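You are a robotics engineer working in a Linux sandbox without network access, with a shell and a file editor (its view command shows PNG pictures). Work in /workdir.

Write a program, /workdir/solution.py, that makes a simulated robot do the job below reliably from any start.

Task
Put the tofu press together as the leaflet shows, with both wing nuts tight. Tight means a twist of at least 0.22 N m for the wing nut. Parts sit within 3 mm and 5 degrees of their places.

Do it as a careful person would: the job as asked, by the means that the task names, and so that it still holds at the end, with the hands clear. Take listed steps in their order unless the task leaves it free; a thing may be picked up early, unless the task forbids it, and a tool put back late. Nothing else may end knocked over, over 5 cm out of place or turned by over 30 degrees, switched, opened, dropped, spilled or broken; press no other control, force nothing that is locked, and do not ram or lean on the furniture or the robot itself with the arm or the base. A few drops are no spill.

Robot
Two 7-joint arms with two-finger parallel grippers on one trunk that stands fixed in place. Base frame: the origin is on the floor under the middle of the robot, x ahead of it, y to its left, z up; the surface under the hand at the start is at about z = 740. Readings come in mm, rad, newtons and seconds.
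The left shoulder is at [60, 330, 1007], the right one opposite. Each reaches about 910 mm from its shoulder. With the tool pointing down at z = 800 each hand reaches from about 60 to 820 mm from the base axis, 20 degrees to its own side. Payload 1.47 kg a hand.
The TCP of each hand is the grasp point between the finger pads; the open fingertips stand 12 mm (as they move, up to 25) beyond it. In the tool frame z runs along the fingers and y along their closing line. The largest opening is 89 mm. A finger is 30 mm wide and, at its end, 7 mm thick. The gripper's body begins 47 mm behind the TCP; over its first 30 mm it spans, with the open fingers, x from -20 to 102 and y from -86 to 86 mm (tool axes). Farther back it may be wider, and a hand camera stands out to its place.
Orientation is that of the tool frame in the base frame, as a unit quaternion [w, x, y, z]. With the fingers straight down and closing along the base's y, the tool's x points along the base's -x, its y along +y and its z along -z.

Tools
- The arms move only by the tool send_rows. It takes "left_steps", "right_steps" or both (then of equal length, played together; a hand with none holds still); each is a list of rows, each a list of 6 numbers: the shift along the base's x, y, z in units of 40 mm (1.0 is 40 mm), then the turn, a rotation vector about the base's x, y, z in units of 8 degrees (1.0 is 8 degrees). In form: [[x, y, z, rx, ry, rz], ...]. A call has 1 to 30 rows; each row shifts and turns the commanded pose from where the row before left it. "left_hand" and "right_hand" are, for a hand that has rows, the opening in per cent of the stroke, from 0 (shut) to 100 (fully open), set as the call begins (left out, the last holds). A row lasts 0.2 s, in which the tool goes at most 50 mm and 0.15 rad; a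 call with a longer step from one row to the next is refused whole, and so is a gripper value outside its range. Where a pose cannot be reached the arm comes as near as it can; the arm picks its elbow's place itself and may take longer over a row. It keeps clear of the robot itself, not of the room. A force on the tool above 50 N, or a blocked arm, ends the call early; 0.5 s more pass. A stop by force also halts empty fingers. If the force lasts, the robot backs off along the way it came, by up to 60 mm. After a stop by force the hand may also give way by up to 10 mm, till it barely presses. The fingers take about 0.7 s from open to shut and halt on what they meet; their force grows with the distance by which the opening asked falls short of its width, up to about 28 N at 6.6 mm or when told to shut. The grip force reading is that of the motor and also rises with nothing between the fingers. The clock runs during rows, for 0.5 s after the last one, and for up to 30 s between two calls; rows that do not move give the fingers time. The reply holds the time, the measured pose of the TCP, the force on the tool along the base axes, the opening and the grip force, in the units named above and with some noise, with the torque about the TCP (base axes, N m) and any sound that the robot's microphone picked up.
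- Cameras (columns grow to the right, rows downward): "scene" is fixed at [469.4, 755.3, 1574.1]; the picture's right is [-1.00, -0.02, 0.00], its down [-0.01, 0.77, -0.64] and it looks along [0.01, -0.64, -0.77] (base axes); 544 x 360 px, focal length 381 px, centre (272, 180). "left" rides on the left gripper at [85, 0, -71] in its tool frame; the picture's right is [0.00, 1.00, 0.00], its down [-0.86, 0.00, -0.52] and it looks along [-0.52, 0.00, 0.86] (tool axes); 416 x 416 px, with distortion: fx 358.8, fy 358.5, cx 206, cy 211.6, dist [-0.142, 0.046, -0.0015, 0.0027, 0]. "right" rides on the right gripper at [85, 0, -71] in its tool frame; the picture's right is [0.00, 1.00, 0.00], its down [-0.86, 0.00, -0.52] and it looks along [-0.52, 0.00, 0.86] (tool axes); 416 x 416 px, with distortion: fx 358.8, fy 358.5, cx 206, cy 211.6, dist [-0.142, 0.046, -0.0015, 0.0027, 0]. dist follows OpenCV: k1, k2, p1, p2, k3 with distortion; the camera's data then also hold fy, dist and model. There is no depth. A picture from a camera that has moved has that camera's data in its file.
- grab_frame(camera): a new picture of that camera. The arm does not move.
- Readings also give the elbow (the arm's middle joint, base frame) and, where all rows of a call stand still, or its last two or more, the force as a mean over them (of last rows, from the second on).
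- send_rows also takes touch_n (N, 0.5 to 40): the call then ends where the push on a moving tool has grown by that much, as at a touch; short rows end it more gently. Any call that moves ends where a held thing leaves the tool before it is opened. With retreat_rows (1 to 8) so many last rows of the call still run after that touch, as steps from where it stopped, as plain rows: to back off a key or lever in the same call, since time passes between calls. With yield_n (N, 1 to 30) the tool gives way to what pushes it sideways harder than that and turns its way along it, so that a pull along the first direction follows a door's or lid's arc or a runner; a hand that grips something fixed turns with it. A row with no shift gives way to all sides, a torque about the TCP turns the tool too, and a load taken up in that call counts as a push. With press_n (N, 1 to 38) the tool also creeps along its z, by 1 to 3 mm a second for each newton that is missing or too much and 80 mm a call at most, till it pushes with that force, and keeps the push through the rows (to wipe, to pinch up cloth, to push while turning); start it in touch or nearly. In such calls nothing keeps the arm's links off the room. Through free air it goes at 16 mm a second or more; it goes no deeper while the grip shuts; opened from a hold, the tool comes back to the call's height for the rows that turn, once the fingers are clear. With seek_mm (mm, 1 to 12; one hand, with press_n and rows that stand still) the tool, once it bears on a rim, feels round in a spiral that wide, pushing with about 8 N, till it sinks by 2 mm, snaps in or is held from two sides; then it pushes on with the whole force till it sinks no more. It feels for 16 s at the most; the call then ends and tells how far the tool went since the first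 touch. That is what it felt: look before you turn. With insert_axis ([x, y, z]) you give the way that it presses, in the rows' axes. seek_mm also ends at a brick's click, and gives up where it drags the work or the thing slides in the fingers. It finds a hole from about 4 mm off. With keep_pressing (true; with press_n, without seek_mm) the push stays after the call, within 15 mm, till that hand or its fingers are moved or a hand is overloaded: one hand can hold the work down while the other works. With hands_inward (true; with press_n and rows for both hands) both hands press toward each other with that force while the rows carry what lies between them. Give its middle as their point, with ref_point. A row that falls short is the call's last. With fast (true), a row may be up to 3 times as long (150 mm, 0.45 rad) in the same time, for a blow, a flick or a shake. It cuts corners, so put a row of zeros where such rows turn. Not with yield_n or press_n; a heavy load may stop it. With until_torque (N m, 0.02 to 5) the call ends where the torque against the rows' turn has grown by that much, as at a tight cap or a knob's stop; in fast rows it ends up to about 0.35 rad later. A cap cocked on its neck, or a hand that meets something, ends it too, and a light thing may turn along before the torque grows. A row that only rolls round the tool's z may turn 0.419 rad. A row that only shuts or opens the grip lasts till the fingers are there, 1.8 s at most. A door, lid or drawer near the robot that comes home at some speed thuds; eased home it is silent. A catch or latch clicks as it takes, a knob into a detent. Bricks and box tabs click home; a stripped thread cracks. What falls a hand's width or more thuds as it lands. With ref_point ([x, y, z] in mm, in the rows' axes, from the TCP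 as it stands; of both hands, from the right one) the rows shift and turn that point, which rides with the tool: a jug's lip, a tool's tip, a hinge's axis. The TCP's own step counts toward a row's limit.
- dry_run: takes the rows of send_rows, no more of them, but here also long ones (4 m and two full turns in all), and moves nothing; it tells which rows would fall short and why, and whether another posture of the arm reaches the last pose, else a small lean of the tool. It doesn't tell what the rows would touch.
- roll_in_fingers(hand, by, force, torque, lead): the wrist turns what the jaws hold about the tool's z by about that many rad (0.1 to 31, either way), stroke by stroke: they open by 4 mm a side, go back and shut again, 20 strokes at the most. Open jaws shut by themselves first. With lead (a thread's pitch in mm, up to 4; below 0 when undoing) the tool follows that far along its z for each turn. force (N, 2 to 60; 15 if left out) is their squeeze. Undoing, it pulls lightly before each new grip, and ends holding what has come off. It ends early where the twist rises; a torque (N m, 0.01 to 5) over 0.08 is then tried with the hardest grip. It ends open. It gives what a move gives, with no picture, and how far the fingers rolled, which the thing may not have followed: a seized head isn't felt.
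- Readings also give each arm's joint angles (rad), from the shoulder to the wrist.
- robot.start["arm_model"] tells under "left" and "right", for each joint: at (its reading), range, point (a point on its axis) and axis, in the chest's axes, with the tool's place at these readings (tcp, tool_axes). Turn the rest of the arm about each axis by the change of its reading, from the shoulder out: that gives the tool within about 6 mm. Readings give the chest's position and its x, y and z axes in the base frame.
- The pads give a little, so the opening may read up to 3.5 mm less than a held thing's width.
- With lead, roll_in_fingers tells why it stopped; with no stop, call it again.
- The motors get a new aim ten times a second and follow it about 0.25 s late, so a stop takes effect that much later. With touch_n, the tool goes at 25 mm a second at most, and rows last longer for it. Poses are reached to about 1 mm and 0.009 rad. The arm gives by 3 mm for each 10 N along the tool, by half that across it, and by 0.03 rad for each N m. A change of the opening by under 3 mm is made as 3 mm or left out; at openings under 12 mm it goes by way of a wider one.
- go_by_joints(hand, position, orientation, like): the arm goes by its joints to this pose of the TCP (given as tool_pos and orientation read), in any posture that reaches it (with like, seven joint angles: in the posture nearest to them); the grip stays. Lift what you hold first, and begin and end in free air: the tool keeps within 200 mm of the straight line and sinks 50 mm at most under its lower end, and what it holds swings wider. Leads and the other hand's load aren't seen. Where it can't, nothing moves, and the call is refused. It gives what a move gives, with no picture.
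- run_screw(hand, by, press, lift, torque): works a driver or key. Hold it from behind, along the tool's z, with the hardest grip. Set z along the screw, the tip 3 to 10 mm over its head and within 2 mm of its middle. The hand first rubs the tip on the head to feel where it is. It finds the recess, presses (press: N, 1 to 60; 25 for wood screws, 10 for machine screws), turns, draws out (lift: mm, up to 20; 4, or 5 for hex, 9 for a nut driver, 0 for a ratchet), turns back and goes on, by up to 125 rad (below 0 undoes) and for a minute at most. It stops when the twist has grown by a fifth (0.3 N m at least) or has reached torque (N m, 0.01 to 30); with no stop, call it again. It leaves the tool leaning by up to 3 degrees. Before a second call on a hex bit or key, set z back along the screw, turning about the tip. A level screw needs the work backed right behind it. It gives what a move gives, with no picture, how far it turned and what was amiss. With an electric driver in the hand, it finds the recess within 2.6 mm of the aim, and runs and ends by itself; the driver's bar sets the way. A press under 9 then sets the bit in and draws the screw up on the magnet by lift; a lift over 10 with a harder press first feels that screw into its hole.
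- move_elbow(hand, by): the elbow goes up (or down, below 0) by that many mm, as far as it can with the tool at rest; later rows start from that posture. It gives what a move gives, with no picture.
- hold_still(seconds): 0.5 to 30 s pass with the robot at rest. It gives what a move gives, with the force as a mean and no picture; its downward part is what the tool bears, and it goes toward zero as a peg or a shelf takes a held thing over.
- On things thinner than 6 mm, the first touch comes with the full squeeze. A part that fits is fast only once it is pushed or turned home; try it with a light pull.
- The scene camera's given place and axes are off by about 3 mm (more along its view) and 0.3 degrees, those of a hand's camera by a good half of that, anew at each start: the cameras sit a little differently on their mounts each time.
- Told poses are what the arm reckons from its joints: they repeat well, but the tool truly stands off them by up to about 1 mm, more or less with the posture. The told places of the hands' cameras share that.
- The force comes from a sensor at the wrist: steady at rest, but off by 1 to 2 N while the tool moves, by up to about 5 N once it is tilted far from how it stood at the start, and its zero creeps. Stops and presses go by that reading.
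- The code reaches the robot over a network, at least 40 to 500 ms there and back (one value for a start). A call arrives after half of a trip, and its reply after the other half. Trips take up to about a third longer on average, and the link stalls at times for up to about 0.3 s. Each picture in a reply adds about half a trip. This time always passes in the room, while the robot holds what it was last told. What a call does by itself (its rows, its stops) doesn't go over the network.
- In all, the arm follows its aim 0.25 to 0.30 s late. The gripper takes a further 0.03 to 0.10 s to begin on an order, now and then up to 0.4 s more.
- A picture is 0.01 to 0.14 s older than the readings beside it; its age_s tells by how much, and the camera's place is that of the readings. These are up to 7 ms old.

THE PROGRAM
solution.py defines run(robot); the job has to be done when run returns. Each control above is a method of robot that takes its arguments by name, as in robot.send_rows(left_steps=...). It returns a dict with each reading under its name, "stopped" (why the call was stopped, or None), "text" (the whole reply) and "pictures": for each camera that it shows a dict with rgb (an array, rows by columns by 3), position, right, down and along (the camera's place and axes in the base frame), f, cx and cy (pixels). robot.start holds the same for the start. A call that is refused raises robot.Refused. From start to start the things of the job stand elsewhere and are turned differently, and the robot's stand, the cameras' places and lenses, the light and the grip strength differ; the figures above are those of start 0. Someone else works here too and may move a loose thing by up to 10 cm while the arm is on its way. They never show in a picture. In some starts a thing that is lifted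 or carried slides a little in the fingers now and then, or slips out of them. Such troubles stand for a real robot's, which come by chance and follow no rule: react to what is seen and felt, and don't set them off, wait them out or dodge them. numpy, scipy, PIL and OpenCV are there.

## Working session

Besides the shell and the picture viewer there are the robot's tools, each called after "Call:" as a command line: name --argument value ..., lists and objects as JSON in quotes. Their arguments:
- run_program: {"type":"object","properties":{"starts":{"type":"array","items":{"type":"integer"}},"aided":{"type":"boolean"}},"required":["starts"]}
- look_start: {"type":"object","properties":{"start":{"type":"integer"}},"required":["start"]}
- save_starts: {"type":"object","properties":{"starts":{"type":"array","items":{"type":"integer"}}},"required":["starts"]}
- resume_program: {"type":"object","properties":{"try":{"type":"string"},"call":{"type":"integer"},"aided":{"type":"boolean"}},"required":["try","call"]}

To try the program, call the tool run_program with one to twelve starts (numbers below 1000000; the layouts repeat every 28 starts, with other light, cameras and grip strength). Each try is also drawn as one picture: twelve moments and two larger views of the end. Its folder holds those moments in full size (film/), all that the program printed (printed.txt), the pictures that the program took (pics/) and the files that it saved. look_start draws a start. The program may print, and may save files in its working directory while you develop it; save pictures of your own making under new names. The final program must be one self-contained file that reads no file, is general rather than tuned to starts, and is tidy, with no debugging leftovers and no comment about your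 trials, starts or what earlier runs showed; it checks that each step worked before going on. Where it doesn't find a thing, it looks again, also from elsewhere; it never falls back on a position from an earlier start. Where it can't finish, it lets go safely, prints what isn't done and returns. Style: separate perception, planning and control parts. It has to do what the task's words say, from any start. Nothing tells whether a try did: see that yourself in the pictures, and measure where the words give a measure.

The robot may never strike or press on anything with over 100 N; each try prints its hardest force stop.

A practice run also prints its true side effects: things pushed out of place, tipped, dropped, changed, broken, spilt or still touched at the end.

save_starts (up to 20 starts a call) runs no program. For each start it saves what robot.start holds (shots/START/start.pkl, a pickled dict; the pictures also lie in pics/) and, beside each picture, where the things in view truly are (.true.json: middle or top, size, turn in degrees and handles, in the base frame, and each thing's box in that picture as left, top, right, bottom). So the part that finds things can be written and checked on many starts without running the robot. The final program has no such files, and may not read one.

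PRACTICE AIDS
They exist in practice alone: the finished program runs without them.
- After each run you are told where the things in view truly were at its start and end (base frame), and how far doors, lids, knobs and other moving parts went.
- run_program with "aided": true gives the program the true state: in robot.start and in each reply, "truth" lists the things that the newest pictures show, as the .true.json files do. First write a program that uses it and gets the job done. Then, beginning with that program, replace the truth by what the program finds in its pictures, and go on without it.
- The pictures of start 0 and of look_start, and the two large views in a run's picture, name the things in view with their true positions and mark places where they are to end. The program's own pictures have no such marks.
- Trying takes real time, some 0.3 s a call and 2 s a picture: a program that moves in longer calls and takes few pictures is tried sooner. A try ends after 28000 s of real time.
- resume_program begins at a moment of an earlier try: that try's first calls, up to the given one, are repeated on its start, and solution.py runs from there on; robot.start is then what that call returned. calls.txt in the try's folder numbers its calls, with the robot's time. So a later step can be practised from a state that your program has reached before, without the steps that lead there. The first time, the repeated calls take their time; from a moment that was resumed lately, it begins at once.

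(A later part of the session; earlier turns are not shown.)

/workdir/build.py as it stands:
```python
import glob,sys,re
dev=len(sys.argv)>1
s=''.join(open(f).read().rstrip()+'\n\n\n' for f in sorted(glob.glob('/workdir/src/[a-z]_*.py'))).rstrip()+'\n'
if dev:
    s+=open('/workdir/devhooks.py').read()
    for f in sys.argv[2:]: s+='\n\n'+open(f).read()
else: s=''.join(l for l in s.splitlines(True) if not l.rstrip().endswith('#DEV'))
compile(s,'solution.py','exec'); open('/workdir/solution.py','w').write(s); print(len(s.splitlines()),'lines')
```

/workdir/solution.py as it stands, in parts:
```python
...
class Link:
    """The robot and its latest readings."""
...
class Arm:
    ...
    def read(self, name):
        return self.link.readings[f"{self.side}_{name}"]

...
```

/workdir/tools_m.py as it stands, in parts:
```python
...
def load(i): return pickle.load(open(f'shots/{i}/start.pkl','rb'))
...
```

View /workdir/tmp/m.png

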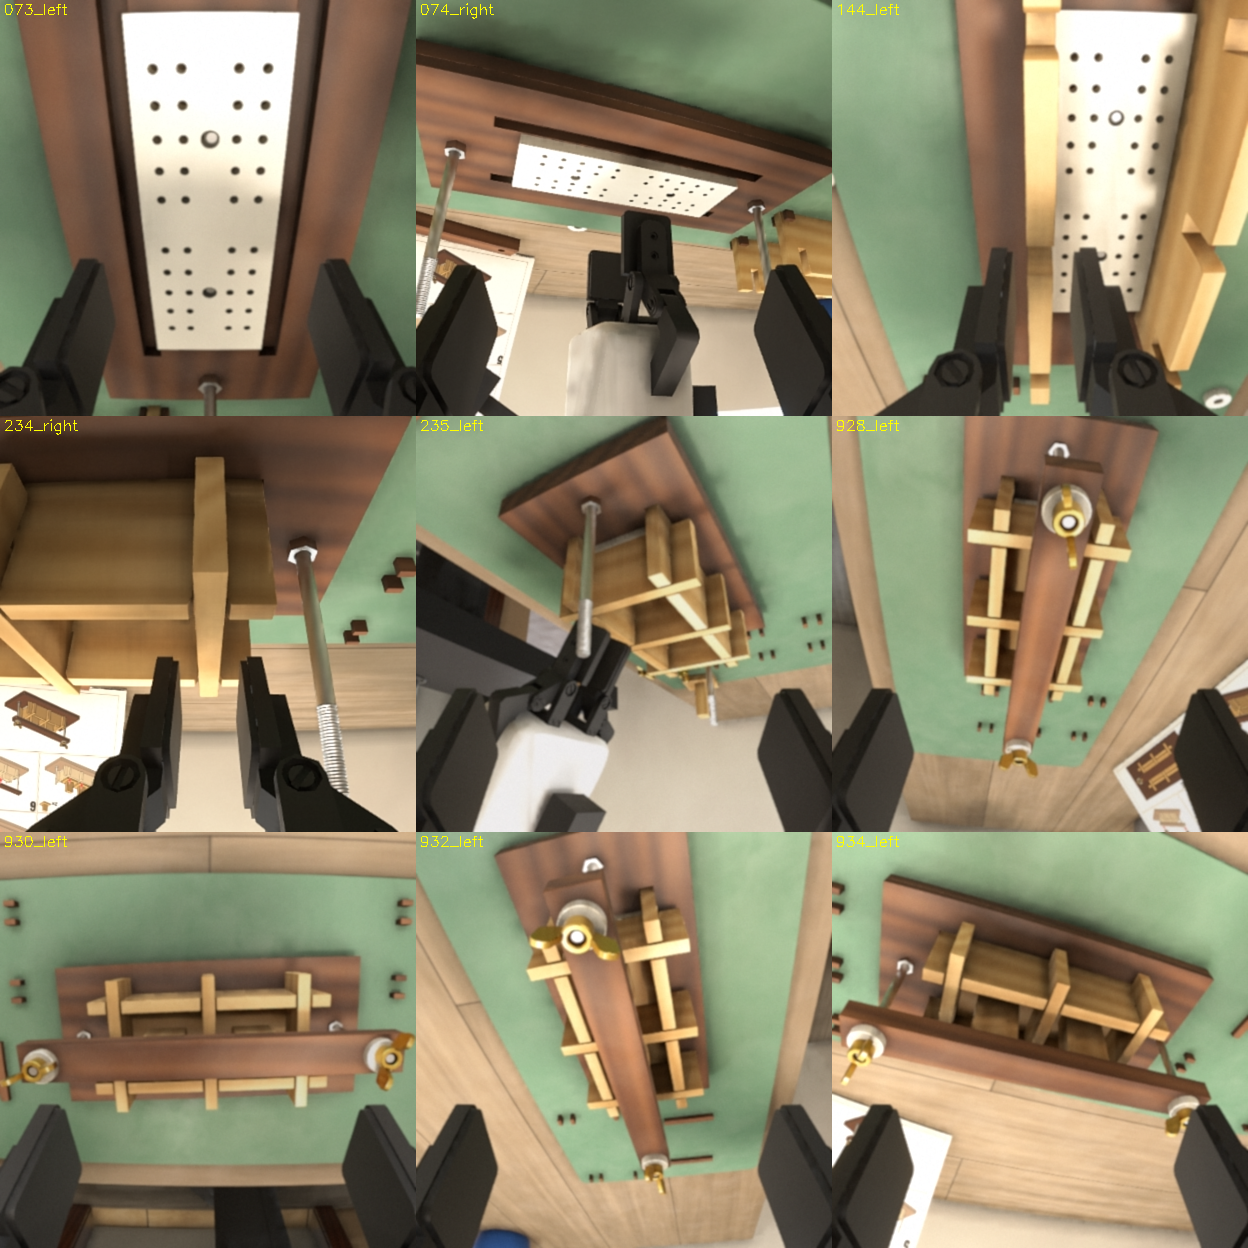

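```bash
cd /workdir; cat src/p_control.py
```

```text
# ======================================================================================
# Control: the two arms, and the looking and handling that is done with them.
# ======================================================================================
ROW_UNITS = np.r_[[40.0] * 3, [np.radians(8)] * 3]
STILL = np.zeros(6)
SAG = 12.0   # room left under a large part that is carried, in mm


class Link:
    """The robot and its latest readings."""

    def __init__(self, robot):
        self.robot, self.readings = robot, dict(robot.start)

    def call(self, control, **arguments):
        try:
            reply = getattr(self.robot, control)(**arguments)
        except self.robot.Refused as refusal:
            raise Trouble(f"{control} was refused: {refusal}")
        record(self, control, arguments, reply)  #DEV
        if "left_tool_pos" in reply:
            self.readings = reply
        return reply


class Arm:
    """One arm with its gripper and camera."""

    def __init__(self, link, side):
        self.link, self.side = link, side
        self.kinematics = Kinematics(link.robot.start, side)
        self.lens = Lens(link.robot.start["pictures"][side], self.tool)
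        outward = np.sign(self.kinematics.shoulder[1])
        self.home = pose([440, 490 * outward, 1015], yawed(180 + 30 * outward))
        self.other = self.held = self.in_hand = self.held_width = self.may_turn = None

    def read(self, name):
        return self.link.readings[f"{self.side}_{name}"]

    @property
    def tool(self):
        w, x, y, z = self.read("orientation")
        return pose(self.read("tool_pos"), Rotation.from_quat([x, y, z, w]).as_matrix())

    @property
    def joints(self):
        return np.array(self.read("joint angles"), float)

    @property
    def width(self):
        return float(self.read("gripper_width"))

    @property
    def winding(self):
        return np.degrees(self.kinematics.sense * self.joints[6])

    @property
    def parked(self):
        return gap(self.tool, self.home)[0] < 20

    def shape(self):
        """The hand and what it holds, in the tool frame."""
        shape = hand_shape(self.width)
        return shape.add(self.held.kind.shape, self.in_hand) if self.held else shape

    def send(self, steps, width=None, **options):
        """Play steps (mm and rad) as rows; gives the reason why they were stopped, if they were."""
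        rows = [(step / ROW_UNITS).tolist() for step in steps]
        if width is not None:
            options[f"{self.side}_hand"] = float(np.clip(100 * width / STROKE, 0, 100))
        for first in range(0, len(rows), 30):
            options[f"{self.side}_steps"] = rows[first:first + 30]
            stopped = self.link.call("send_rows", **options)["stopped"]
            if stopped:
                return stopped
        return None

    def steps_through(self, waypoints):
        steps, at, q = [], self.tool, self.joints
        for waypoint in waypoints:
            poses = [at] + self.kinematics.path(q, at, waypoint)
            steps += [offset(a, b) for a, b in zip(poses, poses[1:])] + [STILL]
            at, q = waypoint, self.kinematics.solve([waypoint])[0][0] if len(waypoints) > 1 else q
        return steps

    def move(self, *waypoints, width=None):
        """Go through free air along straight lines, coming down the last bit by feel, and check the arrival."""
        goal, steps = waypoints[-1], self.steps_through(waypoints)
        to_go = np.cumsum([np.linalg.norm(step[:3]) for step in steps[::-1]])[::-1]
        free = np.sum(to_go[1:] > 25) if steps[-2][2] < -1 and goal[2, 3] < 930 else len(steps)
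        stopped = self.send(steps[:free], width) or self.send(steps[free:], width, touch_n=10)
        distance, spin = gap(self.tool, goal)
        self.check_hold()
        if stopped or distance > 8 or spin > 4:
            failure = Bump if stopped else Trouble
            raise failure(f"the {self.side} hand came to rest {distance:.0f} mm and {spin:.0f} degrees from its aim")

    def creep(self, step, force, stride=5.0):
        """Make a small step slowly, or stop where the push has grown by this force; tells whether it has."""
        rows = int(max(np.linalg.norm(step[:3]) / stride, np.linalg.norm(step[3:]) / 0.04)) + 1
        return bool(self.send([step / rows] * rows + [STILL], touch_n=force))

    def settle(self, goal, within=0.8, points=np.zeros((1, 3)), tries=4):
        """Creep up on a near pose until these points of the tool frame are in place; tells whether the way was free."""
        for attempt in range(tries):
            miss = (apply(goal, points) - apply(self.tool, points)) * [1, 1, 0.4]
            if np.linalg.norm(miss, axis=1).max() < within and gap(self.tool, goal)[1] < 0.7:
                break
            if self.creep(offset(self.tool, goal) * (0.6 if attempt else 1), 6):
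                return False
        return True

    def roll(self, degrees, per_row, **options):
        """Turn about the vertical, clockwise from above; gives how far it went and whether it was stopped."""
        rows, before = int(abs(degrees) / per_row) + 1, self.winding
        stopped = self.send([np.r_[0, 0, 0, -np.radians(degrees / rows) * Z]] * rows + [STILL], **options)
        return (self.winding - before if stopped else degrees), bool(stopped)

    def natural(self):
        """The posture with the elbow up for the tool's pose, and whether the arm has strayed far from it."""
        q = self.kinematics.solve([self.tool])[0][0]
        elbows = self.kinematics.forward(np.array([q, self.joints]))[1][:, 3]
        return q, abs(self.joints[2]) > 1.4 or np.linalg.norm(elbows[0] - elbows[1]) > 120

    def raise_elbow(self):
        with contextlib.suppress(Trouble):
            self.link.call("move_elbow", hand=self.side, by=200)

    def straighten(self):
        """Bring the arm back to its natural posture if it can, the tool staying where it is."""
        self.raise_elbow()
        with contextlib.suppress(Trouble):
            self.link.call("go_by_joints", hand=self.side, position=self.read("tool_pos"),
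                           orientation=self.read("orientation"), like=self.natural()[0].tolist())

    def wrench(self):
        return np.array(self.read("ft_force")), np.array(self.read("ft_torque"))

    def twist(self):
        return self.read("ft_torque")[2]

    def feel(self, shift, force, stride=3.0):
        return self.creep(np.r_[shift, 0, 0, 0], force, stride)

    def probe(self, shift, force, step=0.7):
        """Go by tiny steps until the push against them, read at rest, has grown by this force; tells whether it has."""
        way = unit(shift)
        self.send([STILL] * 2)
        zero = way @ self.read("ft_force")
        for _ in range(round(np.linalg.norm(shift) / step)):
            self.send([np.r_[step * way, 0, 0, 0], STILL, STILL])
            if zero - way @ self.read("ft_force") > force:
                return True
        return False

    def holds(self):
        """Whether the opening still is that of the grip that was taken; if the part may turn in it, any but shut."""
        return self.held is not None and (self.width > 2 if self.may_turn else abs(self.width - self.held_width) < 3.5)

    def check_hold(self):
        if self.held and not self.holds():
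            raise Trouble(f"the {self.held.kind.name} has slipped out")

    def grip(self, width):
        self.send([STILL] * 3, width)

    def look(self):
        picture = self.link.call("grab_frame", camera=self.side)["pictures"][self.side]
        return View(self.lens, picture, self.tool, self.width, [(hand_shape(self.other.width), self.other.tool)])

    def look_both(self):
        """This arm's view and, if the other one stands by, that one's too."""
        return [self.look()] + ([] if self.other.parked else [self.other.look()])


class Mover:
    """Takes one arm at a time about the scene, the other one keeping out of its way."""

    def __init__(self, robot, scene):
        self.link, self.scene = Link(robot), scene
        self.arms = [Arm(self.link, side) for side in ("left", "right")]
        for arm, other in (self.arms, self.arms[::-1]):
            arm.other, foot = other, pose(arm.kinematics.shoulder)
            scene.walls.append((Shape().box([-90, -90, -300], [80, 90, 0]), foot))

    def obstacles(self, arm, without=(), beside=False):
        """What the arm must keep clear of, with the other hand parked or, beside it, where it is."""
        other = arm.other
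        hand = Shape().add(other.shape(), grow=15), other.tool if beside else other.home
        return self.scene.obstacles(without, [hand] + [other.kinematics.forearm(other.joints)] * beside)

    def obstacles_without(self, part):
        """For each arm, and under None for both, what is in the way of taking a part."""
        return {None: self.scene.obstacles([part]), **{arm: self.obstacles(arm, [part]) for arm in self.arms}}

    def park(self, arm):
        if not arm.parked:
            self.go(arm, arm.home, True)
        if abs(arm.joints[2]) > 0.9 or arm.natural()[1]:
            arm.straighten()

    def unwind(self, arm):
        """Bring an arm that has strayed back to its natural posture: by its elbow, else at home."""
        if arm.natural()[1]:
            trace('   strayed', arm.side, arm.joints, arm.natural()[0])  #DEV
            arm.raise_elbow()
        if abs(arm.joints[2]) > 1.4 if arm.held else arm.natural()[1]:
            trace('   still strayed', arm.side, arm.joints)  #DEV
            self.park(arm)

    def travel(self, arm, goal, beside=False, width=None):
        if not beside:
            self.park(arm.other)
        if gap(arm.tool, goal)[0] > 60:
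            self.unwind(arm)
        for tool in low_way(self.scene, arm, goal, self.obstacles(arm, beside=True)) if arm.held else []:
            trace('   low way', tool[:3, 3])  #DEV
            self.go(arm, tool, beside)
        self.go(arm, goal, beside, width)

    def go(self, arm, goal, beside, width=None):
        shape = arm.shape() if width is None else arm.shape().add(finger_shape(width))
        if arm.held and not arm.held.kind.small:
            shape.add(arm.held.kind.shape, pose(SAG * Z) @ arm.in_hand)
        try:
            arm.move(*route(arm, goal, self.obstacles(arm, beside=beside), shape), width=width)
        except Bump:
            self.scene.bumps.append((finger_shape(arm.width), raised(arm.tool, -10)))
            raise

    def draw_in(self, arm):
        """Bring a part that was lifted near the border well over the mat, as far as the way is free."""
        mat, obstacles = self.scene.mat, self.obstacles(arm, beside=True)
        at, inner = apply(inv(mat), (arm.tool @ arm.in_hand)[:3, 3])[:2], np.subtract(MAT_HALF, 90)
        inward = mat[:3, :2] @ (np.clip(at, -inner, inner) - at)
        for tool in free_stretch(arm, arm.tool, inward, obstacles, 5, 15):
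            arm.move(tool)

    def reach_any(self, options, beside=False):
        """Take an open hand to the cheapest of some (cost, arm, pose) that it gets to; gives its arm, if any."""
        for _, arm, tool in sorted(options, key=lambda option: option[0]):
            try:
                self.travel(arm, tool, beside, STROKE)
                return arm
            except Trouble as trouble:
                print(f"Trying another viewpoint: {trouble}.")
        return None

    def view(self, target, distance, arms=None, earlier=(), probes=None):
        """Take a picture of the target, from another side than the earlier views."""
        eyes = [view.eye for view in earlier]
        arm = self.reach_any([(cost + 4 * arm.parked, arm, tool) for arm in arms or self.arms for cost, tool in
                              viewpoints(arm, target, distance, self.obstacles(arm), eyes, probes)[:3]])
        if arm:
            return arm.look()
        if distance > 420:
            raise Trouble("no viewpoint can be reached")
        nearer = target + 25 * unit((np.array([400, 0, 0]) - target) * [1, 1, 0])
        return self.view(nearer, distance + 35, arms, earlier, probes)

    def stand_by(self, arm, way):
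        """Post an arm to watch what the other one holds, out of the way of these poses of that one's tool."""
        options = side_viewpoints(arm, arm.other, way, self.scene)[:5]
        if not self.reach_any([(cost, arm, tool) for cost, tool in options], True):
            self.park(arm)
```

```bash
cd /workdir && cat > tmp/probe_tail.py <<'E'


_call, _n = Link.call, [FIRST]
def _logged(self, control, **a):
    import sys
    r = _call(self, control, **a)
    _n[0] += 1
    if "left_tool_pos" in r:
        f, names = sys._getframe(1), []
        while f and len(names) < 8:
            names.append(f.f_code.co_name); f = f.f_back
        side = "left" if "left_steps" in a or a.get("hand") == "left" else "right"
        with open("stops.txt", "a") as o:
            print(_n[0], r.get("time"), side, r[side + "_tool_pos"], r[side + "_ft_force"], r[side + "_gripper_width"],
                  {k: v for k, v in a.items() if "steps" not in k}, "<".join(names), "STOP: %s" % r["stopped"] if r["stopped"] else "", file=o)
    return r
Link.call = _logged
E
( cat tmp/final_v1.py; echo; echo "FIRST = 0"; cat tmp/probe_tail.py ) > solution.py; python -c "import ast;ast.parse(open('solution.py').read())" && echo ok
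```

```text
ok
```

Call:
resume_program --try "041_start1010" --call 0

```text
refused: call: 1 to 787 in that try
```

```bash
cd /workdir && cp tmp/final_v1.py solution.py && echo restored; ls -dt runs/* | head -2
```

```text
restored
runs/042_start1003
runs/042_start1024
```

```bash
cd /workdir && ( cat tmp/final_v1.py; echo; echo "FIRST = 1"; cat tmp/probe_tail.py ) > solution.py; echo ok
```

```text
ok
```

Call:
resume_program --try "041_start1010" --call 1

```text
start 1010: the program crashed; ended at 7 s after 0 calls; force stops 0; side effects: none; picture: runs/043_start1010/film.png
truly, at the start (base frame, mm): drain plate middle [605.0, 295.0, 765.0], turned -90.0 degrees; long wall middle [695.0, 295.0, 788.0], turned -90.0 degrees; long wall middle [775.0, 295.0, 788.0], turned -90.0 degrees; short wall middle [625.0, -245.0, 780.0], turned -90.0 degrees; short wall middle [700.0, -245.0, 780.0], turned -90.0 degrees; short wall middle [775.0, -245.0, 780.0], turned -90.0 degrees; pressing lid middle [494.0, -231.0, 791.0], turned -115.0 degrees; pressing lid middle [758.0, -394.0, 791.0], turned -105.0 degrees; press bar middle [775.0, 0.0, 763.0], turned -90.0 degrees; nylon washer middle [530.0, 246.0, 758.0], turned 78.0 degrees; nylon washer middle [455.0, 145.0, 744.0], turned 20.0 degrees; wing nut middle [474.0, 7.0, 750.0], turned -154.0 degrees; wing nut middle [555.0, -300.0, 765.0], turned -90.0 degrees; press base middle [650.0, 0.0, 823.0], turned -90.0 degrees; tofu press board middle [650.0, 0.0, 753.0], turned -90.0 degrees
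truly, at the end (base frame, mm): drain plate middle [605.0, 295.0, 765.0], turned -90.0 degrees; long wall middle [695.0, 295.0, 788.0], turned -90.0 degrees; long wall middle [775.0, 295.0, 788.0], turned -90.0 degrees; short wall middle [625.0, -245.0, 780.0], turned -90.0 degrees; short wall middle [700.0, -245.0, 780.0], turned -90.0 degrees; short wall middle [775.0, -245.0, 780.0], turned -90.0 degrees; pressing lid middle [494.0, -231.0, 791.0], turned -115.0 degrees; pressing lid middle [758.0, -394.0, 791.0], turned -105.0 degrees; press bar middle [775.0, 0.0, 763.0], turned -90.0 degrees; nylon washer middle [530.0, 246.0, 758.0], turned 78.0 degrees; nylon washer middle [455.0, 145.0, 744.0], turned 20.0 degrees; wing nut middle [474.0, 7.0, 750.0], turned -154.0 degrees; wing nut middle [555.0, -300.0, 765.0], turned -90.0 degrees; press base middle [650.0, 0.0, 823.0], turned -90.0 degrees; tofu press board middle [650.0, 0.0, 753.0], turned -90.0 degrees
Traceback (most recent call last):
  File "solution.py", line 2627, in run
    job = Job(robot)
  File "solution.py", line 2530, in __init__
    self.mover = Mover(robot, self.scene)
                 ~~~~~^^^^^^^^^^^^^^^^^^^
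  File "solution.py", line 1949, in __init__
    self.arms = [Arm(self.link, side) for side in ("left", "right")]
                 ~~~^^^^^^^^^^^^^^^^^
  File "solution.py", line 1800, in __init__
    self.lens = Lens(link.robot.start["pictures"][side], self.tool)
                     ~~~~~~~~~~~~~~~~~~~~~~~~~~~~^^^^^^
KeyError: 'left'
```

```bash
cd /workdir && cp tmp/final_v1.py solution.py && echo restored; D=$(ls -dt runs/* | head -1); echo $D; grep STOP $D/stops.txt | sed 's/.*STOP: //' | sed 's/[0-9.]\+/N/g' | sort | uniq -c
```

```text
restored
runs/043_start1010
grep: runs/043_start1010/stops.txt: No such file or directory
```

```bash
cd /workdir && grep -n "robot.start\|start\[" tmp/final_v1.py; cat resume.py | head -40; grep -n "def restore" -A25 devhooks.py
```

```text
1105:        model = start["arm_model"][side]
1106:        chest = pose(start["chest position"], orthonormal(np.array(start["chest axes"]).T))
1175:        tip = logm(swing(start[:3, 2], goal[:3, 2]))
1176:        rest = (expm(tip) @ start[:3, :3]).T @ goal[:3, :3]
1178:        shift = goal[:3, 3] - start[:3, 3]
1181:            return pose(start[:3, 3] + s * shift, expm(s * tip) @ start[:3, :3] @ expm(s * r * Z))
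1281:    lowest = max(start[2, 3], goal[2, 3])
1299:    if arm.held.kind.small and crosses and (start[0] < -70 or abs(start[1]) > 150):
1301:            lane = apply(frame, [(-110, y, height) for y in np.linspace(*np.clip((start[1], end[1]), -190, 190), 16)])
1782:        self.robot, self.readings = robot, dict(robot.start)
1799:        self.kinematics = Kinematics(link.robot.start, side)
1800:        self.lens = Lens(link.robot.start["pictures"][side], self.tool)
2068:        self.find_base([View(arm.lens, mover.link.robot.start["pictures"][arm.side], arm.tool, arm.width)
# usage: resume.py run call  -> builds solution.py to go on from the last checkpoint at or before that call
import sys,pickle,base64,zlib,glob,os
d=glob.glob('runs/'+sys.argv[1])[0]; S=[]
with open(d+'/states.pkl','rb') as h:
    while True:
        try: S.append(pickle.load(h))
        except EOFError: break
st=[s for s in S if s['n']<=int(sys.argv[2])][-1]
open('tmp/res.py','w').write('''import base64,zlib
RESUMED=pickle.loads(zlib.decompress(base64.b64decode(%r)))
_run=run
class _Proxy:
    def __init__(s,r): s._r=r; s.start=RESUMED['start']; s.now=r.start if 'left_tool_pos' in r.start else r.send_rows(left_steps=[[0]*6])
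    def __getattr__(s,k): return getattr(s._r,k)
def run(robot): _run(_Proxy(robot))
'''%base64.b64encode(zlib.compress(pickle.dumps(st))).decode())
os.system('python build.py dev tmp/res.py '+' '.join(sys.argv[3:])); print('resume',d.split('/')[1],'call',st['n'])
38:def restore(job):
39-    s = dict(job.mover.link.robot.start); s.pop('truth', None)
40-    s['pictures'] = {k: dict(s['pictures'][k], rgb=np.zeros((416, 416, 0), np.uint8)) for k in ('left', 'right')}
41-    _S['start'] = s
42-    if RESUMED:
43-        load_state(job, RESUMED); job.mover.link.readings = dict(job.mover.link.robot.now); _S['n'] = RESUMED['n']
44-def record(link, control, arguments, reply):
45-    _S['n'] += 1; _S['t'] = reply.get('time', _S['t'])
46-    if _S['t'] > LIMIT: raise KeyboardInterrupt('dev time limit')
47-    if reply.get('stopped') and 'as much as was asked' not in reply['stopped']:
48-        trace('   STOP', reply['stopped'][:200])
49-    for line in reply.get('text', '').split('\n'):
50-        if 'sound' in line or 'heard' in line or 'microphone' in line:
51-            trace('   SOUND', line[:200])
52-    if control != 'grab_frame':
53-        with open('log.pkl', 'ab') as f:
54-            pickle.dump((_S['n'], control, arguments, {k: v for k, v in reply.items() if k not in ('pictures',)}), f)
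55-    else:
56-        side = arguments['camera']; p = dict(reply['pictures'][side]); p['rgb'] = cv2.imencode('.png', p['rgb'])[1]
57-        with open('pictures.pkl', 'ab') as f:
58-            pickle.dump((_S['n'], side, p, {k: v for k, v in link.readings.items() if k not in ('pictures', 'text', 'arm_model', 'truth')}, reply.get('truth')), f)
59-def sketch(tag, views, placed):
60-    ims = []
61-    for v in views:
62-        im = cv2.resize(v.image[..., ::-1].astype(np.uint8), None, fx=2, fy=2, interpolation=cv2.INTER_CUBIC)
63-        for i, (sh, T) in enumerate(placed):
```

Call:
save_starts --starts '[1010]'

```text
shots/1010: start.pkl, pics/000_scene.true.json, pics/000_right.true.json, pics/000_left.true.json
```

```bash
cd /workdir && python - <<'E'
import pickle,base64,zlib
s=pickle.load(open('shots/1010/start.pkl','rb')); s.pop('truth',None); s['pictures'].pop('scene',None)
tail='''
import pickle,base64,zlib
_START=pickle.loads(zlib.decompress(base64.b64decode(%r)))
_run=run
class _Proxy:
    def __init__(s,r): s._r=r; s.start=_START; s.first=r.start
    def __getattr__(s,k): return getattr(s._r,k)
    def send_rows(s,**a):
        if s.first:
            r,s.first=s.first,None
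            return r
        return s._r.send_rows(**a)
def run(robot): _run(_Proxy(robot))
'''%base64.b64encode(zlib.compress(pickle.dumps(s))).decode()
open('solution.py','w').write(open('tmp/final_v1.py').read()+'\nFIRST = 0\n'+open('tmp/probe_tail.py').read()+tail)
E
ls -la solution.py
```

```text
-rw-r--r-- 1 agent agent 1029613 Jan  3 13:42 solution.py
```

Call:
resume_program --try "041_start1010" --call 1

```text
start 1010: the program ran to its end; ended at 1724 s after 758 calls; force stops 0; side effects: none; picture: runs/045_start1010/film.png
truly, at the start (base frame, mm): drain plate middle [605.0, 295.0, 765.0], turned -90.0 degrees; long wall middle [695.0, 295.0, 788.0], turned -90.0 degrees; long wall middle [775.0, 295.0, 788.0], turned -90.0 degrees; short wall middle [625.0, -245.0, 780.0], turned -90.0 degrees; short wall middle [700.0, -245.0, 780.0], turned -90.0 degrees; short wall middle [775.0, -245.0, 780.0], turned -90.0 degrees; pressing lid middle [494.0, -231.0, 791.0], turned -115.0 degrees; pressing lid middle [758.0, -394.0, 791.0], turned -105.0 degrees; press bar middle [775.0, 0.0, 763.0], turned -90.0 degrees; nylon washer middle [530.0, 246.0, 758.0], turned 78.0 degrees; nylon washer middle [455.0, 145.0, 744.0], turned 20.0 degrees; wing nut middle [474.0, 7.0, 750.0], turned -154.0 degrees; wing nut middle [555.0, -300.0, 765.0], turned -90.0 degrees; press base middle [650.0, 0.0, 823.0], turned -90.0 degrees; tofu press board middle [650.0, 0.0, 753.0], turned -90.0 degrees
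truly, at the end (base frame, mm): drain plate middle [647.0, -1.0, 780.0], turned -91.0 degrees; long wall middle [612.0, 0.0, 802.0], turned -91.0 degrees; long wall middle [682.0, -2.0, 802.0], turned -91.0 degrees; short wall middle [647.0, -1.0, 810.0], turned -1.0 degrees; short wall middle [649.0, 77.0, 810.0], turned 179.0 degrees; short wall middle [645.0, -79.0, 810.0], turned 179.0 degrees; pressing lid middle [647.0, -40.0, 821.0], turned -91.0 degrees; pressing lid middle [648.0, 38.0, 821.0], turned -91.0 degrees; press bar middle [647.0, -1.0, 867.0], turned -92.0 degrees; nylon washer middle [643.0, -126.0, 880.0], turned 36.0 degrees; nylon washer middle [650.0, 124.0, 880.0], turned -55.0 degrees; wing nut middle [650.0, 124.0, 895.0], turned 167.0 degrees; wing nut middle [644.0, -126.0, 895.0], turned 176.0 degrees
Trying again: the pressing lid is not where it was.
Trying again: the wing nut is not where it was.
The press is together and tight.
```

```bash
cd /workdir && cp tmp/final_v1.py solution.py && echo restored; D=$(ls -dt runs/* | head -1); echo $D; grep STOP $D/stops.txt | sed 's/.*STOP: //' | sed 's/[0-9.]\+/N/g' | sort | uniq -c
```

```text
restored
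runs/045_start1010
      3 stopped in row N (left hand): the force on the tool changed by as much as was asked; the commanded pose now lies on the row's line, as far along as the tool got
      1 stopped in row N (left hand): the torque grew by the amount asked; the commanded pose is now the measured one
      8 stopped in row N (right hand): the force on the tool changed by as much as was asked; the commanded pose now lies on the row's line, as far along as the tool got
      1 stopped in row N (right hand): the torque grew by the amount asked; the commanded pose is now the measured one
```

```bash
cd /workdir && cmp solution.py tmp/final_v1.py && echo "solution.py is final v1"; python - <<'E'
import re,numpy as np,ast
L=open('runs/045_start1010/stops.txt').read().splitlines()
rows=[]
for l in L:
    v=re.findall(r'\[[^\]]*\]',l); f=np.array(ast.literal_eval(v[1])); rows.append((np.linalg.norm(f),l))
for n,l in sorted(rows,key=lambda r:-r[0])[:12]: print(round(n,1),l[:210])
print()
for l in L:
    if 'STOP' in l: print(l.split('STOP')[0][:200])
def calls(r):
    c=[l.split() for l in open(f'runs/{r}/calls.txt')]
    t=np.array([float(x[1]) for x in c]); return np.diff(np.r_[0,t]),[x[3] for x in c]
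def segs(r):
    d,k=calls(r); out=[];cur=[]
    for i,(a,b) in enumerate(zip(d,k)):
        if b=='grab_frame':
            if cur: out.append((i+1,len(cur),round(sum(cur))))
            cur=[]
        else: cur.append(a)
    return out
for r in ('041_start1010','045_start1010'): print(r,' '.join('%d:%d/%ds'%s for s in segs(r)))
E
```

```text
solution.py is final v1
10.7 80 203.8 left [615.2, 0.0, 837.0] [-2.0, 1.6, 10.4] 9.9 {'press_n': 10, 'insert_axis': [0, 0, -1]} send<push<slide_in<attempt<seat<bring<advance<persist 
9.4 85 211.1 left [614.8, 1.0, 833.1] [-2.3, -1.2, 9.0] 9.9 {'press_n': 10, 'insert_axis': [0, 0, -1]} send<push<slide_in<attempt<seat<bring<advance<persist 
8.1 79 202.3 left [615.2, 0.1, 837.0] [-1.7, 2.3, 7.6] 9.9 {'press_n': 10, 'insert_axis': [0, 0, -1]} send<push<slide_in<attempt<seat<bring<advance<persist 
7.2 118 272.3 left [683.9, 2.6, 832.7] [-0.1, 2.2, 6.9] 9.9 {'press_n': 10, 'insert_axis': [0, 0, -1]} send<push<slide_in<attempt<seat<bring<advance<persist 
6.9 575 1316.2 left [649.4, 124.1, 916.7] [-4.7, 0.0, 5.0] 16.1 {'press_n': 4, 'until_torque': 0.25} send<roll<start_thread<attempt<seat<bring<advance<persist 
6.5 112 263.4 left [686.7, 2.3, 840.9] [-2.0, 1.9, 5.9] 9.9 {'press_n': 6, 'insert_axis': [0, 0, -1]} send<push<slide_in<attempt<seat<bring<advance<persist 
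6.4 76 197.8 left [614.3, -0.9, 841.3] [-1.8, 1.7, 5.9] 9.9 {'press_n': 6, 'insert_axis': [0, 0, -1]} send<push<slide_in<attempt<seat<bring<advance<persist 
6.0 77 199.3 left [614.1, -0.7, 841.2] [-1.8, 0.6, 5.7] 9.9 {'press_n': 6, 'insert_axis': [0, 0, -1]} send<push<slide_in<attempt<seat<bring<advance<persist 
5.8 83 208.2 left [614.6, 0.7, 837.3] [0.2, -2.3, 5.3] 9.9 {'press_n': 6, 'insert_axis': [0, 0, -1]} send<push<slide_in<attempt<seat<bring<advance<persist 
5.5 82 206.7 left [614.7, 0.4, 837.3] [0.3, -1.1, 5.4] 9.9 {'press_n': 6, 'insert_axis': [0, 0, -1]} send<push<slide_in<attempt<seat<bring<advance<persist 
5.5 81 205.2 left [614.6, 0.4, 837.3] [1.3, -1.5, 5.1] 9.9 {'press_n': 6, 'insert_axis': [0, 0, -1]} send<push<slide_in<attempt<seat<bring<advance<persist 
5.3 116 269.4 left [684.6, 2.5, 840.8] [1.6, 0.2, 5.1] 9.9 {'press_n': 6, 'insert_axis': [0, 0, -1]} send<push<slide_in<attempt<seat<bring<advance<persist 

49 144.1 left [650.3, 0.4, 797.7] [-0.1, 0.0, 0.2] 58.0 {'touch_n': 4} send<creep<feel<lower<attempt<seat<bring<advance 
145 331.3 right [649.9, 0.6, 841.6] [-0.6, 0.3, -0.2] 9.9 {'touch_n': 4} send<creep<feel<lower<attempt<seat<bring<advance 
171 387.4 right [637.4, 78.3, 847.1] [-0.9, 1.1, 0.1] 9.9 {'touch_n': 4} send<creep<feel<lower<attempt<seat<bring<advance 
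195 439.4 right [638.2, -77.1, 846.0] [-1.1, 0.6, -0.3] 9.9 {'touch_n': 4} send<creep<feel<lower<attempt<seat<bring<advance 
221 493.3 right [650.4, -39.9, 863.5] [-0.8, 0.3, -0.1] 20.0 {'touch_n': 4} send<creep<feel<lower<attempt<seat<bring<advance 
263 585.1 right [650.4, 34.9, 862.4] [-0.2, 0.4, 0.3] 20.0 {'touch_n': 4} send<creep<feel<lower<attempt<seat<bring<advance 
288 639.2 right [650.1, -97.2, 886.8] [-0.3, 0.4, -0.1] 29.9 {'touch_n': 4} send<creep<feel<lower<attempt<seat<bring<advance 
393 873.5 right [650.0, -125.1, 918.2] [-0.5, 1.0, 0.1] 16.1 {'touch_n': 4} send<creep<feel<lower<attempt<seat<bring<advance 
397 886.3 right [649.6, -124.3, 917.4] [-1.2, 1.5, 0.0] 16.1 {'touch_n': 3.5} send<creep<feel<start_thread<attempt<seat<bring<advance 
573 1306.6 left [650.4, 125.7, 917.6] [0.3, 0.0, 0.0] 16.1 {'touch_n': 4} send<creep<feel<lower<attempt<seat<bring<advance 
577 1320.1 left [649.4, 124.2, 916.8] [-0.3, -0.5, -0.2] 16.1 {'touch_n': 3.5} send<creep<feel<start_thread<attempt<seat<bring<advance 
673 1556.2 right [649.4, -125.0, 914.5] [-0.9, 0.5, -0.2] 15.2 {'until_torque': 0.16} send<roll<turn<tighten<advance<persist<do<run 
742 1656.7 left [649.6, 124.2, 912.6] [1.0, -0.3, -0.3] 15.2 {'until_torque': 0.16} send<roll<turn<tighten<advance<persist<do<run 
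041_start1010 3:2/9s 6:2/12s 8:1/4s 10:1/4s 12:1/3s 14:1/4s 16:1/5s 19:2/8s 21:1/4s 23:1/4s 25:1/3s 27:1/4s 29:1/5s 32:2/38s 41:8/22s 44:1/3s 52:6/11s 57:3/12s 67:9/23s 70:1/3s 80:8/15s 85:3/12s 93:7/20s 96:1/3s 113:15/25s 118:3/14s 127:8/22s 130:1/3s 138:6/14s 143:3/14s 151:7/20s 154:1/3s 164:8/16s 169:3/12s 177:7/20s 180:1/3s 190:8/16s 194:2/8s 202:7/19s 205:1/3s 215:8/18s 220:3/13s 222:1/2s 224:1/4s 227:2/8s 231:3/6s 233:1/4s 235:1/5s 238:2/9s 248:9/23s 251:1/3s 261:8/19s 266:3/16s 274:7/18s 277:1/3s 287:8/17s 292:3/10s 294:1/4s 296:1/4s 299:2/5s 301:1/4s 303:1/4s 305:1/12s 313:7/19s 316:1/4s 324:6/12s 329:3/14s 340:10/27s 343:1/3s 349:4/10s 355:4/15s 357:1/3s 359:1/5s 362:2/7s 364:1/4s 366:1/7s 368:1/4s 378:9/26s 381:1/3s 404:21/38s 406:1/7s 456:49/133s 458:1/2s 460:1/4s 462:1/4s 467:4/8s 469:1/5s 471:1/4s 473:1/9s 485:11/29s 487:1/4s 490:2/8s 493:2/7s 495:1/4s 497:1/7s 499:1/8s 518:18/40s 520:1/4s 522:1/4s 525:2/5s 527:1/4s 529:1/5s 531:1/10s 550:18/35s 552:1/5s 554:1/3s 557:2/9s 559:1/4s 561:1/4s 563:1/6s 584:20/49s 586:1/4s 589:2/8s 592:2/8s 594:1/4s 597:2/8s 599:1/8s 606:6/19s 609:1/3s 623:12/27s 625:1/8s 669:43/110s 682:12/35s 693:10/30s 709:15/41s 764:54/91s 776:11/20s 778:1/4s 781:2/8s 784:2/7s
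045_start1010 3:2/9s 6:2/12s 8:1/4s 10:1/4s 12:1/3s 14:1/4s 16:1/5s 19:2/8s 21:1/4s 23:1/4s 25:1/3s 27:1/4s 29:1/5s 32:2/38s 41:8/22s 44:1/3s 52:6/12s 57:3/12s 66:8/22s 69:1/3s 88:17/28s 93:3/11s 102:8/20s 105:1/3s 121:14/24s 126:3/14s 135:8/23s 138:1/3s 148:8/16s 153:3/14s 161:7/20s 164:1/3s 174:8/16s 179:3/12s 187:7/21s 190:1/3s 198:6/13s 202:2/9s 211:8/20s 214:1/3s 224:8/19s 229:3/12s 231:1/3s 233:1/4s 235:1/4s 239:3/6s 241:1/5s 243:1/4s 246:2/6s 255:8/21s 258:1/3s 266:6/16s 271:3/15s 278:6/16s 281:1/3s 291:8/17s 296:3/10s 298:1/4s 300:1/4s 303:2/5s 305:1/4s 307:1/4s 309:1/13s 317:7/20s 320:1/4s 327:5/11s 332:3/15s 343:10/27s 346:1/3s 356:8/15s 362:4/14s 364:1/3s 367:2/9s 370:2/7s 372:1/4s 374:1/4s 376:1/4s 386:9/25s 389:1/3s 400:9/22s 402:1/8s 444:41/109s 446:1/2s 448:1/4s 450:1/4s 455:4/10s 457:1/6s 459:1/4s 461:1/10s 473:11/29s 475:1/4s 478:2/8s 481:2/6s 483:1/5s 485:1/4s 488:2/9s 507:18/40s 509:1/4s 511:1/4s 514:2/4s 516:1/3s 518:1/4s 520:1/6s 540:19/43s 542:1/4s 545:2/8s 548:2/8s 550:1/4s 553:2/8s 555:1/8s 563:7/20s 566:1/3s 580:12/27s 582:1/8s 626:43/105s 640:13/36s 652:11/31s 667:14/38s 735:67/99s 748:12/21s 750:1/4s 753:2/8s 756:2/7s
```

```bash
cd /workdir && python - <<'E'
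import numpy as np,re
def calls(r):
    c=[l.split() for l in open(f'runs/{r}/calls.txt')]
    t=np.array([float(x[1]) for x in c]); return np.diff(np.r_[0,t]),[x[3] for x in c]
d,k=calls('041_start1010')
print(' '.join('%d:%.1f%s'%(i+1,d[i],'' if k[i]=='send_rows' else k[i][0]) for i in range(378,460)))
d,k=calls('045_start1010')
print(' '.join('%d:%.1f%s'%(i+1,d[i],'' if k[i]=='send_rows' else k[i][0]) for i in range(386,448)))
E
awk '$1>=388 && $1<=412' runs/045_start1010/stops.txt | cut -c1-170
```

```text
379:0.5g 380:3.3 381:0.3g 382:0.4g 383:2.1 384:1.3 385:1.3 386:1.6 387:1.3 388:1.3 389:1.3 390:1.3 391:1.7 392:1.2 393:1.3 394:1.3 395:1.3 396:1.3 397:1.3 398:3.7 399:5.3 400:1.3 401:2.5 402:1.7 403:3.1 404:0.3g 405:7.2 406:0.4g 407:2.3 408:2.3 409:1.2 410:1.5 411:1.2 412:1.3 413:1.9 414:3.5 415:2.7 416:3.1 417:1.9 418:2.8 419:1.9 420:3.1 421:2.3 422:2.9 423:1.9 424:3.0 425:1.9 426:3.9 427:2.7 428:3.1 429:1.8 430:3.9 431:2.7 432:3.1 433:1.9 434:3.7 435:2.6 436:3.1 437:2.3 438:3.9 439:2.7 440:3.0 441:1.9 442:3.9 443:2.7 444:3.1 445:1.8 446:3.9 447:2.7 448:3.1 449:1.9 450:1.3 451:1.8 452:2.3 453:7.1 454:6.0 455:2.6 456:0.3g 457:2.4 458:0.3g 459:4.0 460:0.3g
387:0.5g 388:3.3 389:0.3g 390:0.5g 391:2.1 392:1.3 393:1.6 394:3.7 395:5.3 396:1.3 397:2.5 398:1.7 399:2.8 400:0.4g 401:8.2 402:0.4g 403:2.4 404:2.1 405:2.1 406:2.8 407:2.0 408:3.0 409:1.9 410:2.9 411:1.8 412:3.1 413:2.5 414:2.9 415:1.8 416:3.1 417:1.9 418:2.9 419:1.8 420:3.1 421:1.9 422:3.0 423:1.9 424:3.1 425:2.1 426:2.9 427:2.1 428:3.0 429:1.9 430:3.3 431:1.9 432:3.0 433:2.0 434:3.6 435:2.7 436:3.1 437:1.9 438:2.8 439:1.9 440:2.3 441:6.3 442:6.0 443:2.6 444:0.4g 445:2.4 446:0.3g 447:4.0 448:0.3g
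388 867.7 right [649.1, -125.3, 927.9] [-0.3, 0.8, -0.2] 16.1 {'touch_n': 6} send<creep<settle<line_up<attempt<seat<bring<advance 
391 870.6 right [650.2, -124.4, 921.6] [-0.2, 0.7, -0.3] 16.1 {'touch_n': 6} send<creep<settle<lower<attempt<seat<bring<advance 
392 871.9 right [650.0, -125.3, 921.3] [-0.3, 0.9, -0.4] 16.1 {'touch_n': 6} send<creep<settle<lower<attempt<seat<bring<advance 
393 873.5 right [650.0, -125.1, 918.2] [-0.5, 1.0, 0.1] 16.1 {'touch_n': 4} send<creep<feel<lower<attempt<seat<bring<advance STOP: stopped in row 4 (right hand): the forc
394 877.2 left [439.5, 490.9, 1015.5] [-0.1, -0.4, 0.0] 88.3 {} send<move<go<park<start_thread<attempt<seat<bring 
395 882.5 right [649.8, -124.1, 917.4] [-3.3, 0.9, 2.6] 16.1 {'press_n': 4, 'until_torque': 0.25} send<roll<start_thread<attempt<seat<bring<advance<persist 
396 883.8 right [649.8, -124.1, 917.4] [-0.3, 2.8, 1.5] 16.1 {} send<start_thread<attempt<seat<bring<advance<persist<do 
397 886.3 right [649.6, -124.3, 917.4] [-1.2, 1.5, 0.0] 16.1 {'touch_n': 3.5} send<creep<feel<start_thread<attempt<seat<bring<advance STOP: stopped in row 8 (right hand):
398 888.0 right [650.5, -125.4, 917.5] [-0.4, 0.7, -0.5] 26.0 {'right_hand': 29.325842696629213} send<grip<let_go<seat<bring<advance<persist<do 
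399 890.8 right [650.2, -124.9, 962.3] [-0.5, 0.4, -0.2] 26.0 {'touch_n': 12} send<creep<feel<let_go<seat<bring<advance<persist 
401 899.4 right [649.8, -124.4, 946.0] [-0.4, 0.3, -0.4] 54.1 {'right_hand': 60.674157303370784} send<move<go<travel<approach<turn<run_down<advance 
403 902.2 right [649.6, -125.6, 945.0] [-0.4, 0.6, -0.1] 54.1 {'right_hand': 60.674157303370784} send<move<go<travel<approach<turn<run_down<advance 
404 904.3 right [649.5, -125.2, 920.6] [-0.6, 0.6, -0.3] 54.1 {'touch_n': 6} send<creep<settle<approach<turn<run_down<advance<persist 
405 906.4 right [649.5, -124.7, 920.8] [-0.5, 0.7, -0.3] 15.6 {'right_hand': 0.0} send<grip<turn<run_down<advance<persist<do<run 
406 909.2 right [649.4, -125.8, 920.2] [-1.8, -1.4, -0.5] 15.2 {'until_torque': 0.16} send<roll<turn<run_down<advance<persist<do<run 
407 911.2 right [650.3, -125.1, 919.5] [-0.6, 0.6, -0.3] 54.5 {'right_hand': 60.674157303370784} send<turn<run_down<advance<persist<do<run<run 
408 914.2 right [650.4, -124.7, 919.7] [-0.2, 0.6, -0.7] 54.5 {} send<roll<turn<run_down<advance<persist<do<run 
409 916.1 right [650.1, -124.6, 919.8] [0.0, 0.9, -0.3] 15.2 {'right_hand': 0.0} send<grip<turn<run_down<advance<persist<do<run 
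410 919.0 right [649.8, -125.3, 919.1] [-1.5, -1.4, 0.0] 15.2 {'until_torque': 0.16} send<roll<turn<run_down<advance<persist<do<run 
411 920.8 right [650.0, -124.9, 919.4] [-0.2, 0.7, -0.3] 54.1 {'right_hand': 60.674157303370784} send<turn<run_down<advance<persist<do<run<run 
412 923.9 right [650.1, -124.7, 919.3] [-0.7, 0.7, -0.4] 54.5 {} send<roll<turn<run_down<advance<persist<do<run 
```

```bash
cd /workdir && printf 'def run(robot):\n    print(robot.start.get("stopped"), robot.start["text"][:600])\n' > tmp/peek.py && cp tmp/peek.py solution.py
```

```text
(no output)
```

Call:
resume_program --try "041_start1010" --call 455

```text
start 1010: the program ran to its end; ended at 1041 s after 0 calls; force stops 1, the hardest at 50 N; side effects: none; picture: runs/046_start1010/film.png
truly, at the start (base frame, mm): drain plate middle [605.0, 295.0, 765.0], turned -90.0 degrees; long wall middle [695.0, 295.0, 788.0], turned -90.0 degrees; long wall middle [775.0, 295.0, 788.0], turned -90.0 degrees; short wall middle [625.0, -245.0, 780.0], turned -90.0 degrees; short wall middle [700.0, -245.0, 780.0], turned -90.0 degrees; short wall middle [775.0, -245.0, 780.0], turned -90.0 degrees; pressing lid middle [494.0, -231.0, 791.0], turned -115.0 degrees; pressing lid middle [758.0, -394.0, 791.0], turned -105.0 degrees; press bar middle [775.0, 0.0, 763.0], turned -90.0 degrees; nylon washer middle [530.0, 246.0, 758.0], turned 78.0 degrees; nylon washer middle [455.0, 145.0, 744.0], turned 20.0 degrees; wing nut middle [474.0, 7.0, 750.0], turned -154.0 degrees; wing nut middle [555.0, -300.0, 765.0], turned -90.0 degrees; press base middle [650.0, 0.0, 823.0], turned -90.0 degrees; tofu press board middle [650.0, 0.0, 753.0], turned -90.0 degrees
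truly, at the end (base frame, mm): drain plate middle [654.0, -2.0, 780.0], turned -91.0 degrees; long wall middle [619.0, -1.0, 802.0], turned -92.0 degrees; long wall middle [689.0, -4.0, 802.0], turned -92.0 degrees; short wall middle [654.0, -2.0, 810.0], turned -2.0 degrees; short wall middle [657.0, 76.0, 810.0], turned 178.0 degrees; short wall middle [652.0, -80.0, 810.0], turned 178.0 degrees; pressing lid middle [654.0, -40.0, 821.0], turned -92.0 degrees; pressing lid middle [656.0, 38.0, 821.0], turned -92.0 degrees; press bar middle [655.0, -3.0, 867.0], turned -92.0 degrees; nylon washer middle [650.0, -127.0, 880.0], turned 96.0 degrees; nylon washer middle [658.0, 123.0, 880.0], turned -60.0 degrees; wing nut middle [472.0, 13.0, 747.0], turned -146.0 degrees; wing nut middle [650.0, -127.0, 896.0], turned 103.0 degrees; press base middle [654.0, -2.0, 823.0], turned -92.0 degrees; tofu press board middle [650.0, 0.0, 753.0], turned -90.0 degrees
None time: 1041.2
left_tool_pos: [444.8, 10.3, 826.3]
left_orientation: [0.173, -0.001, 0.985, -0.002]
left_ft_force: [0.1, -0.2, -0.2]
left_ft_torque: [0.01, 0.03, 0.04]
left_gripper_width: 44.4
left_finger_force: 0.1
left_joint angles: [0.389, 0.216, 0.339, 2.309, -0.712, 0.457, -1.808]
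left_elbow: [156.0, 272.0, 1283.0]
right_tool_pos: [439.8, -490.0, 1014.5]
right_orientation: [0.0, 0.966, -0.26, -0.001]
right_ft_force: [-0.4, 0.2, -0.3]
right_ft_torque: [-0.02, -0.07, 0.02]
right_gripper_width: 54.1
right_finger_force: 0.1
right_joint angles: [-0.358, -0.218, -0.038, 2.135, -0.009, 1.227, 0.13
```

```bash
cd /workdir && cp tmp/final_v1.py solution.py && cmp solution.py runs/042_start1003/solution.py && echo "restored, identical to the tested file"
```

```text
restored, identical to the tested file
```

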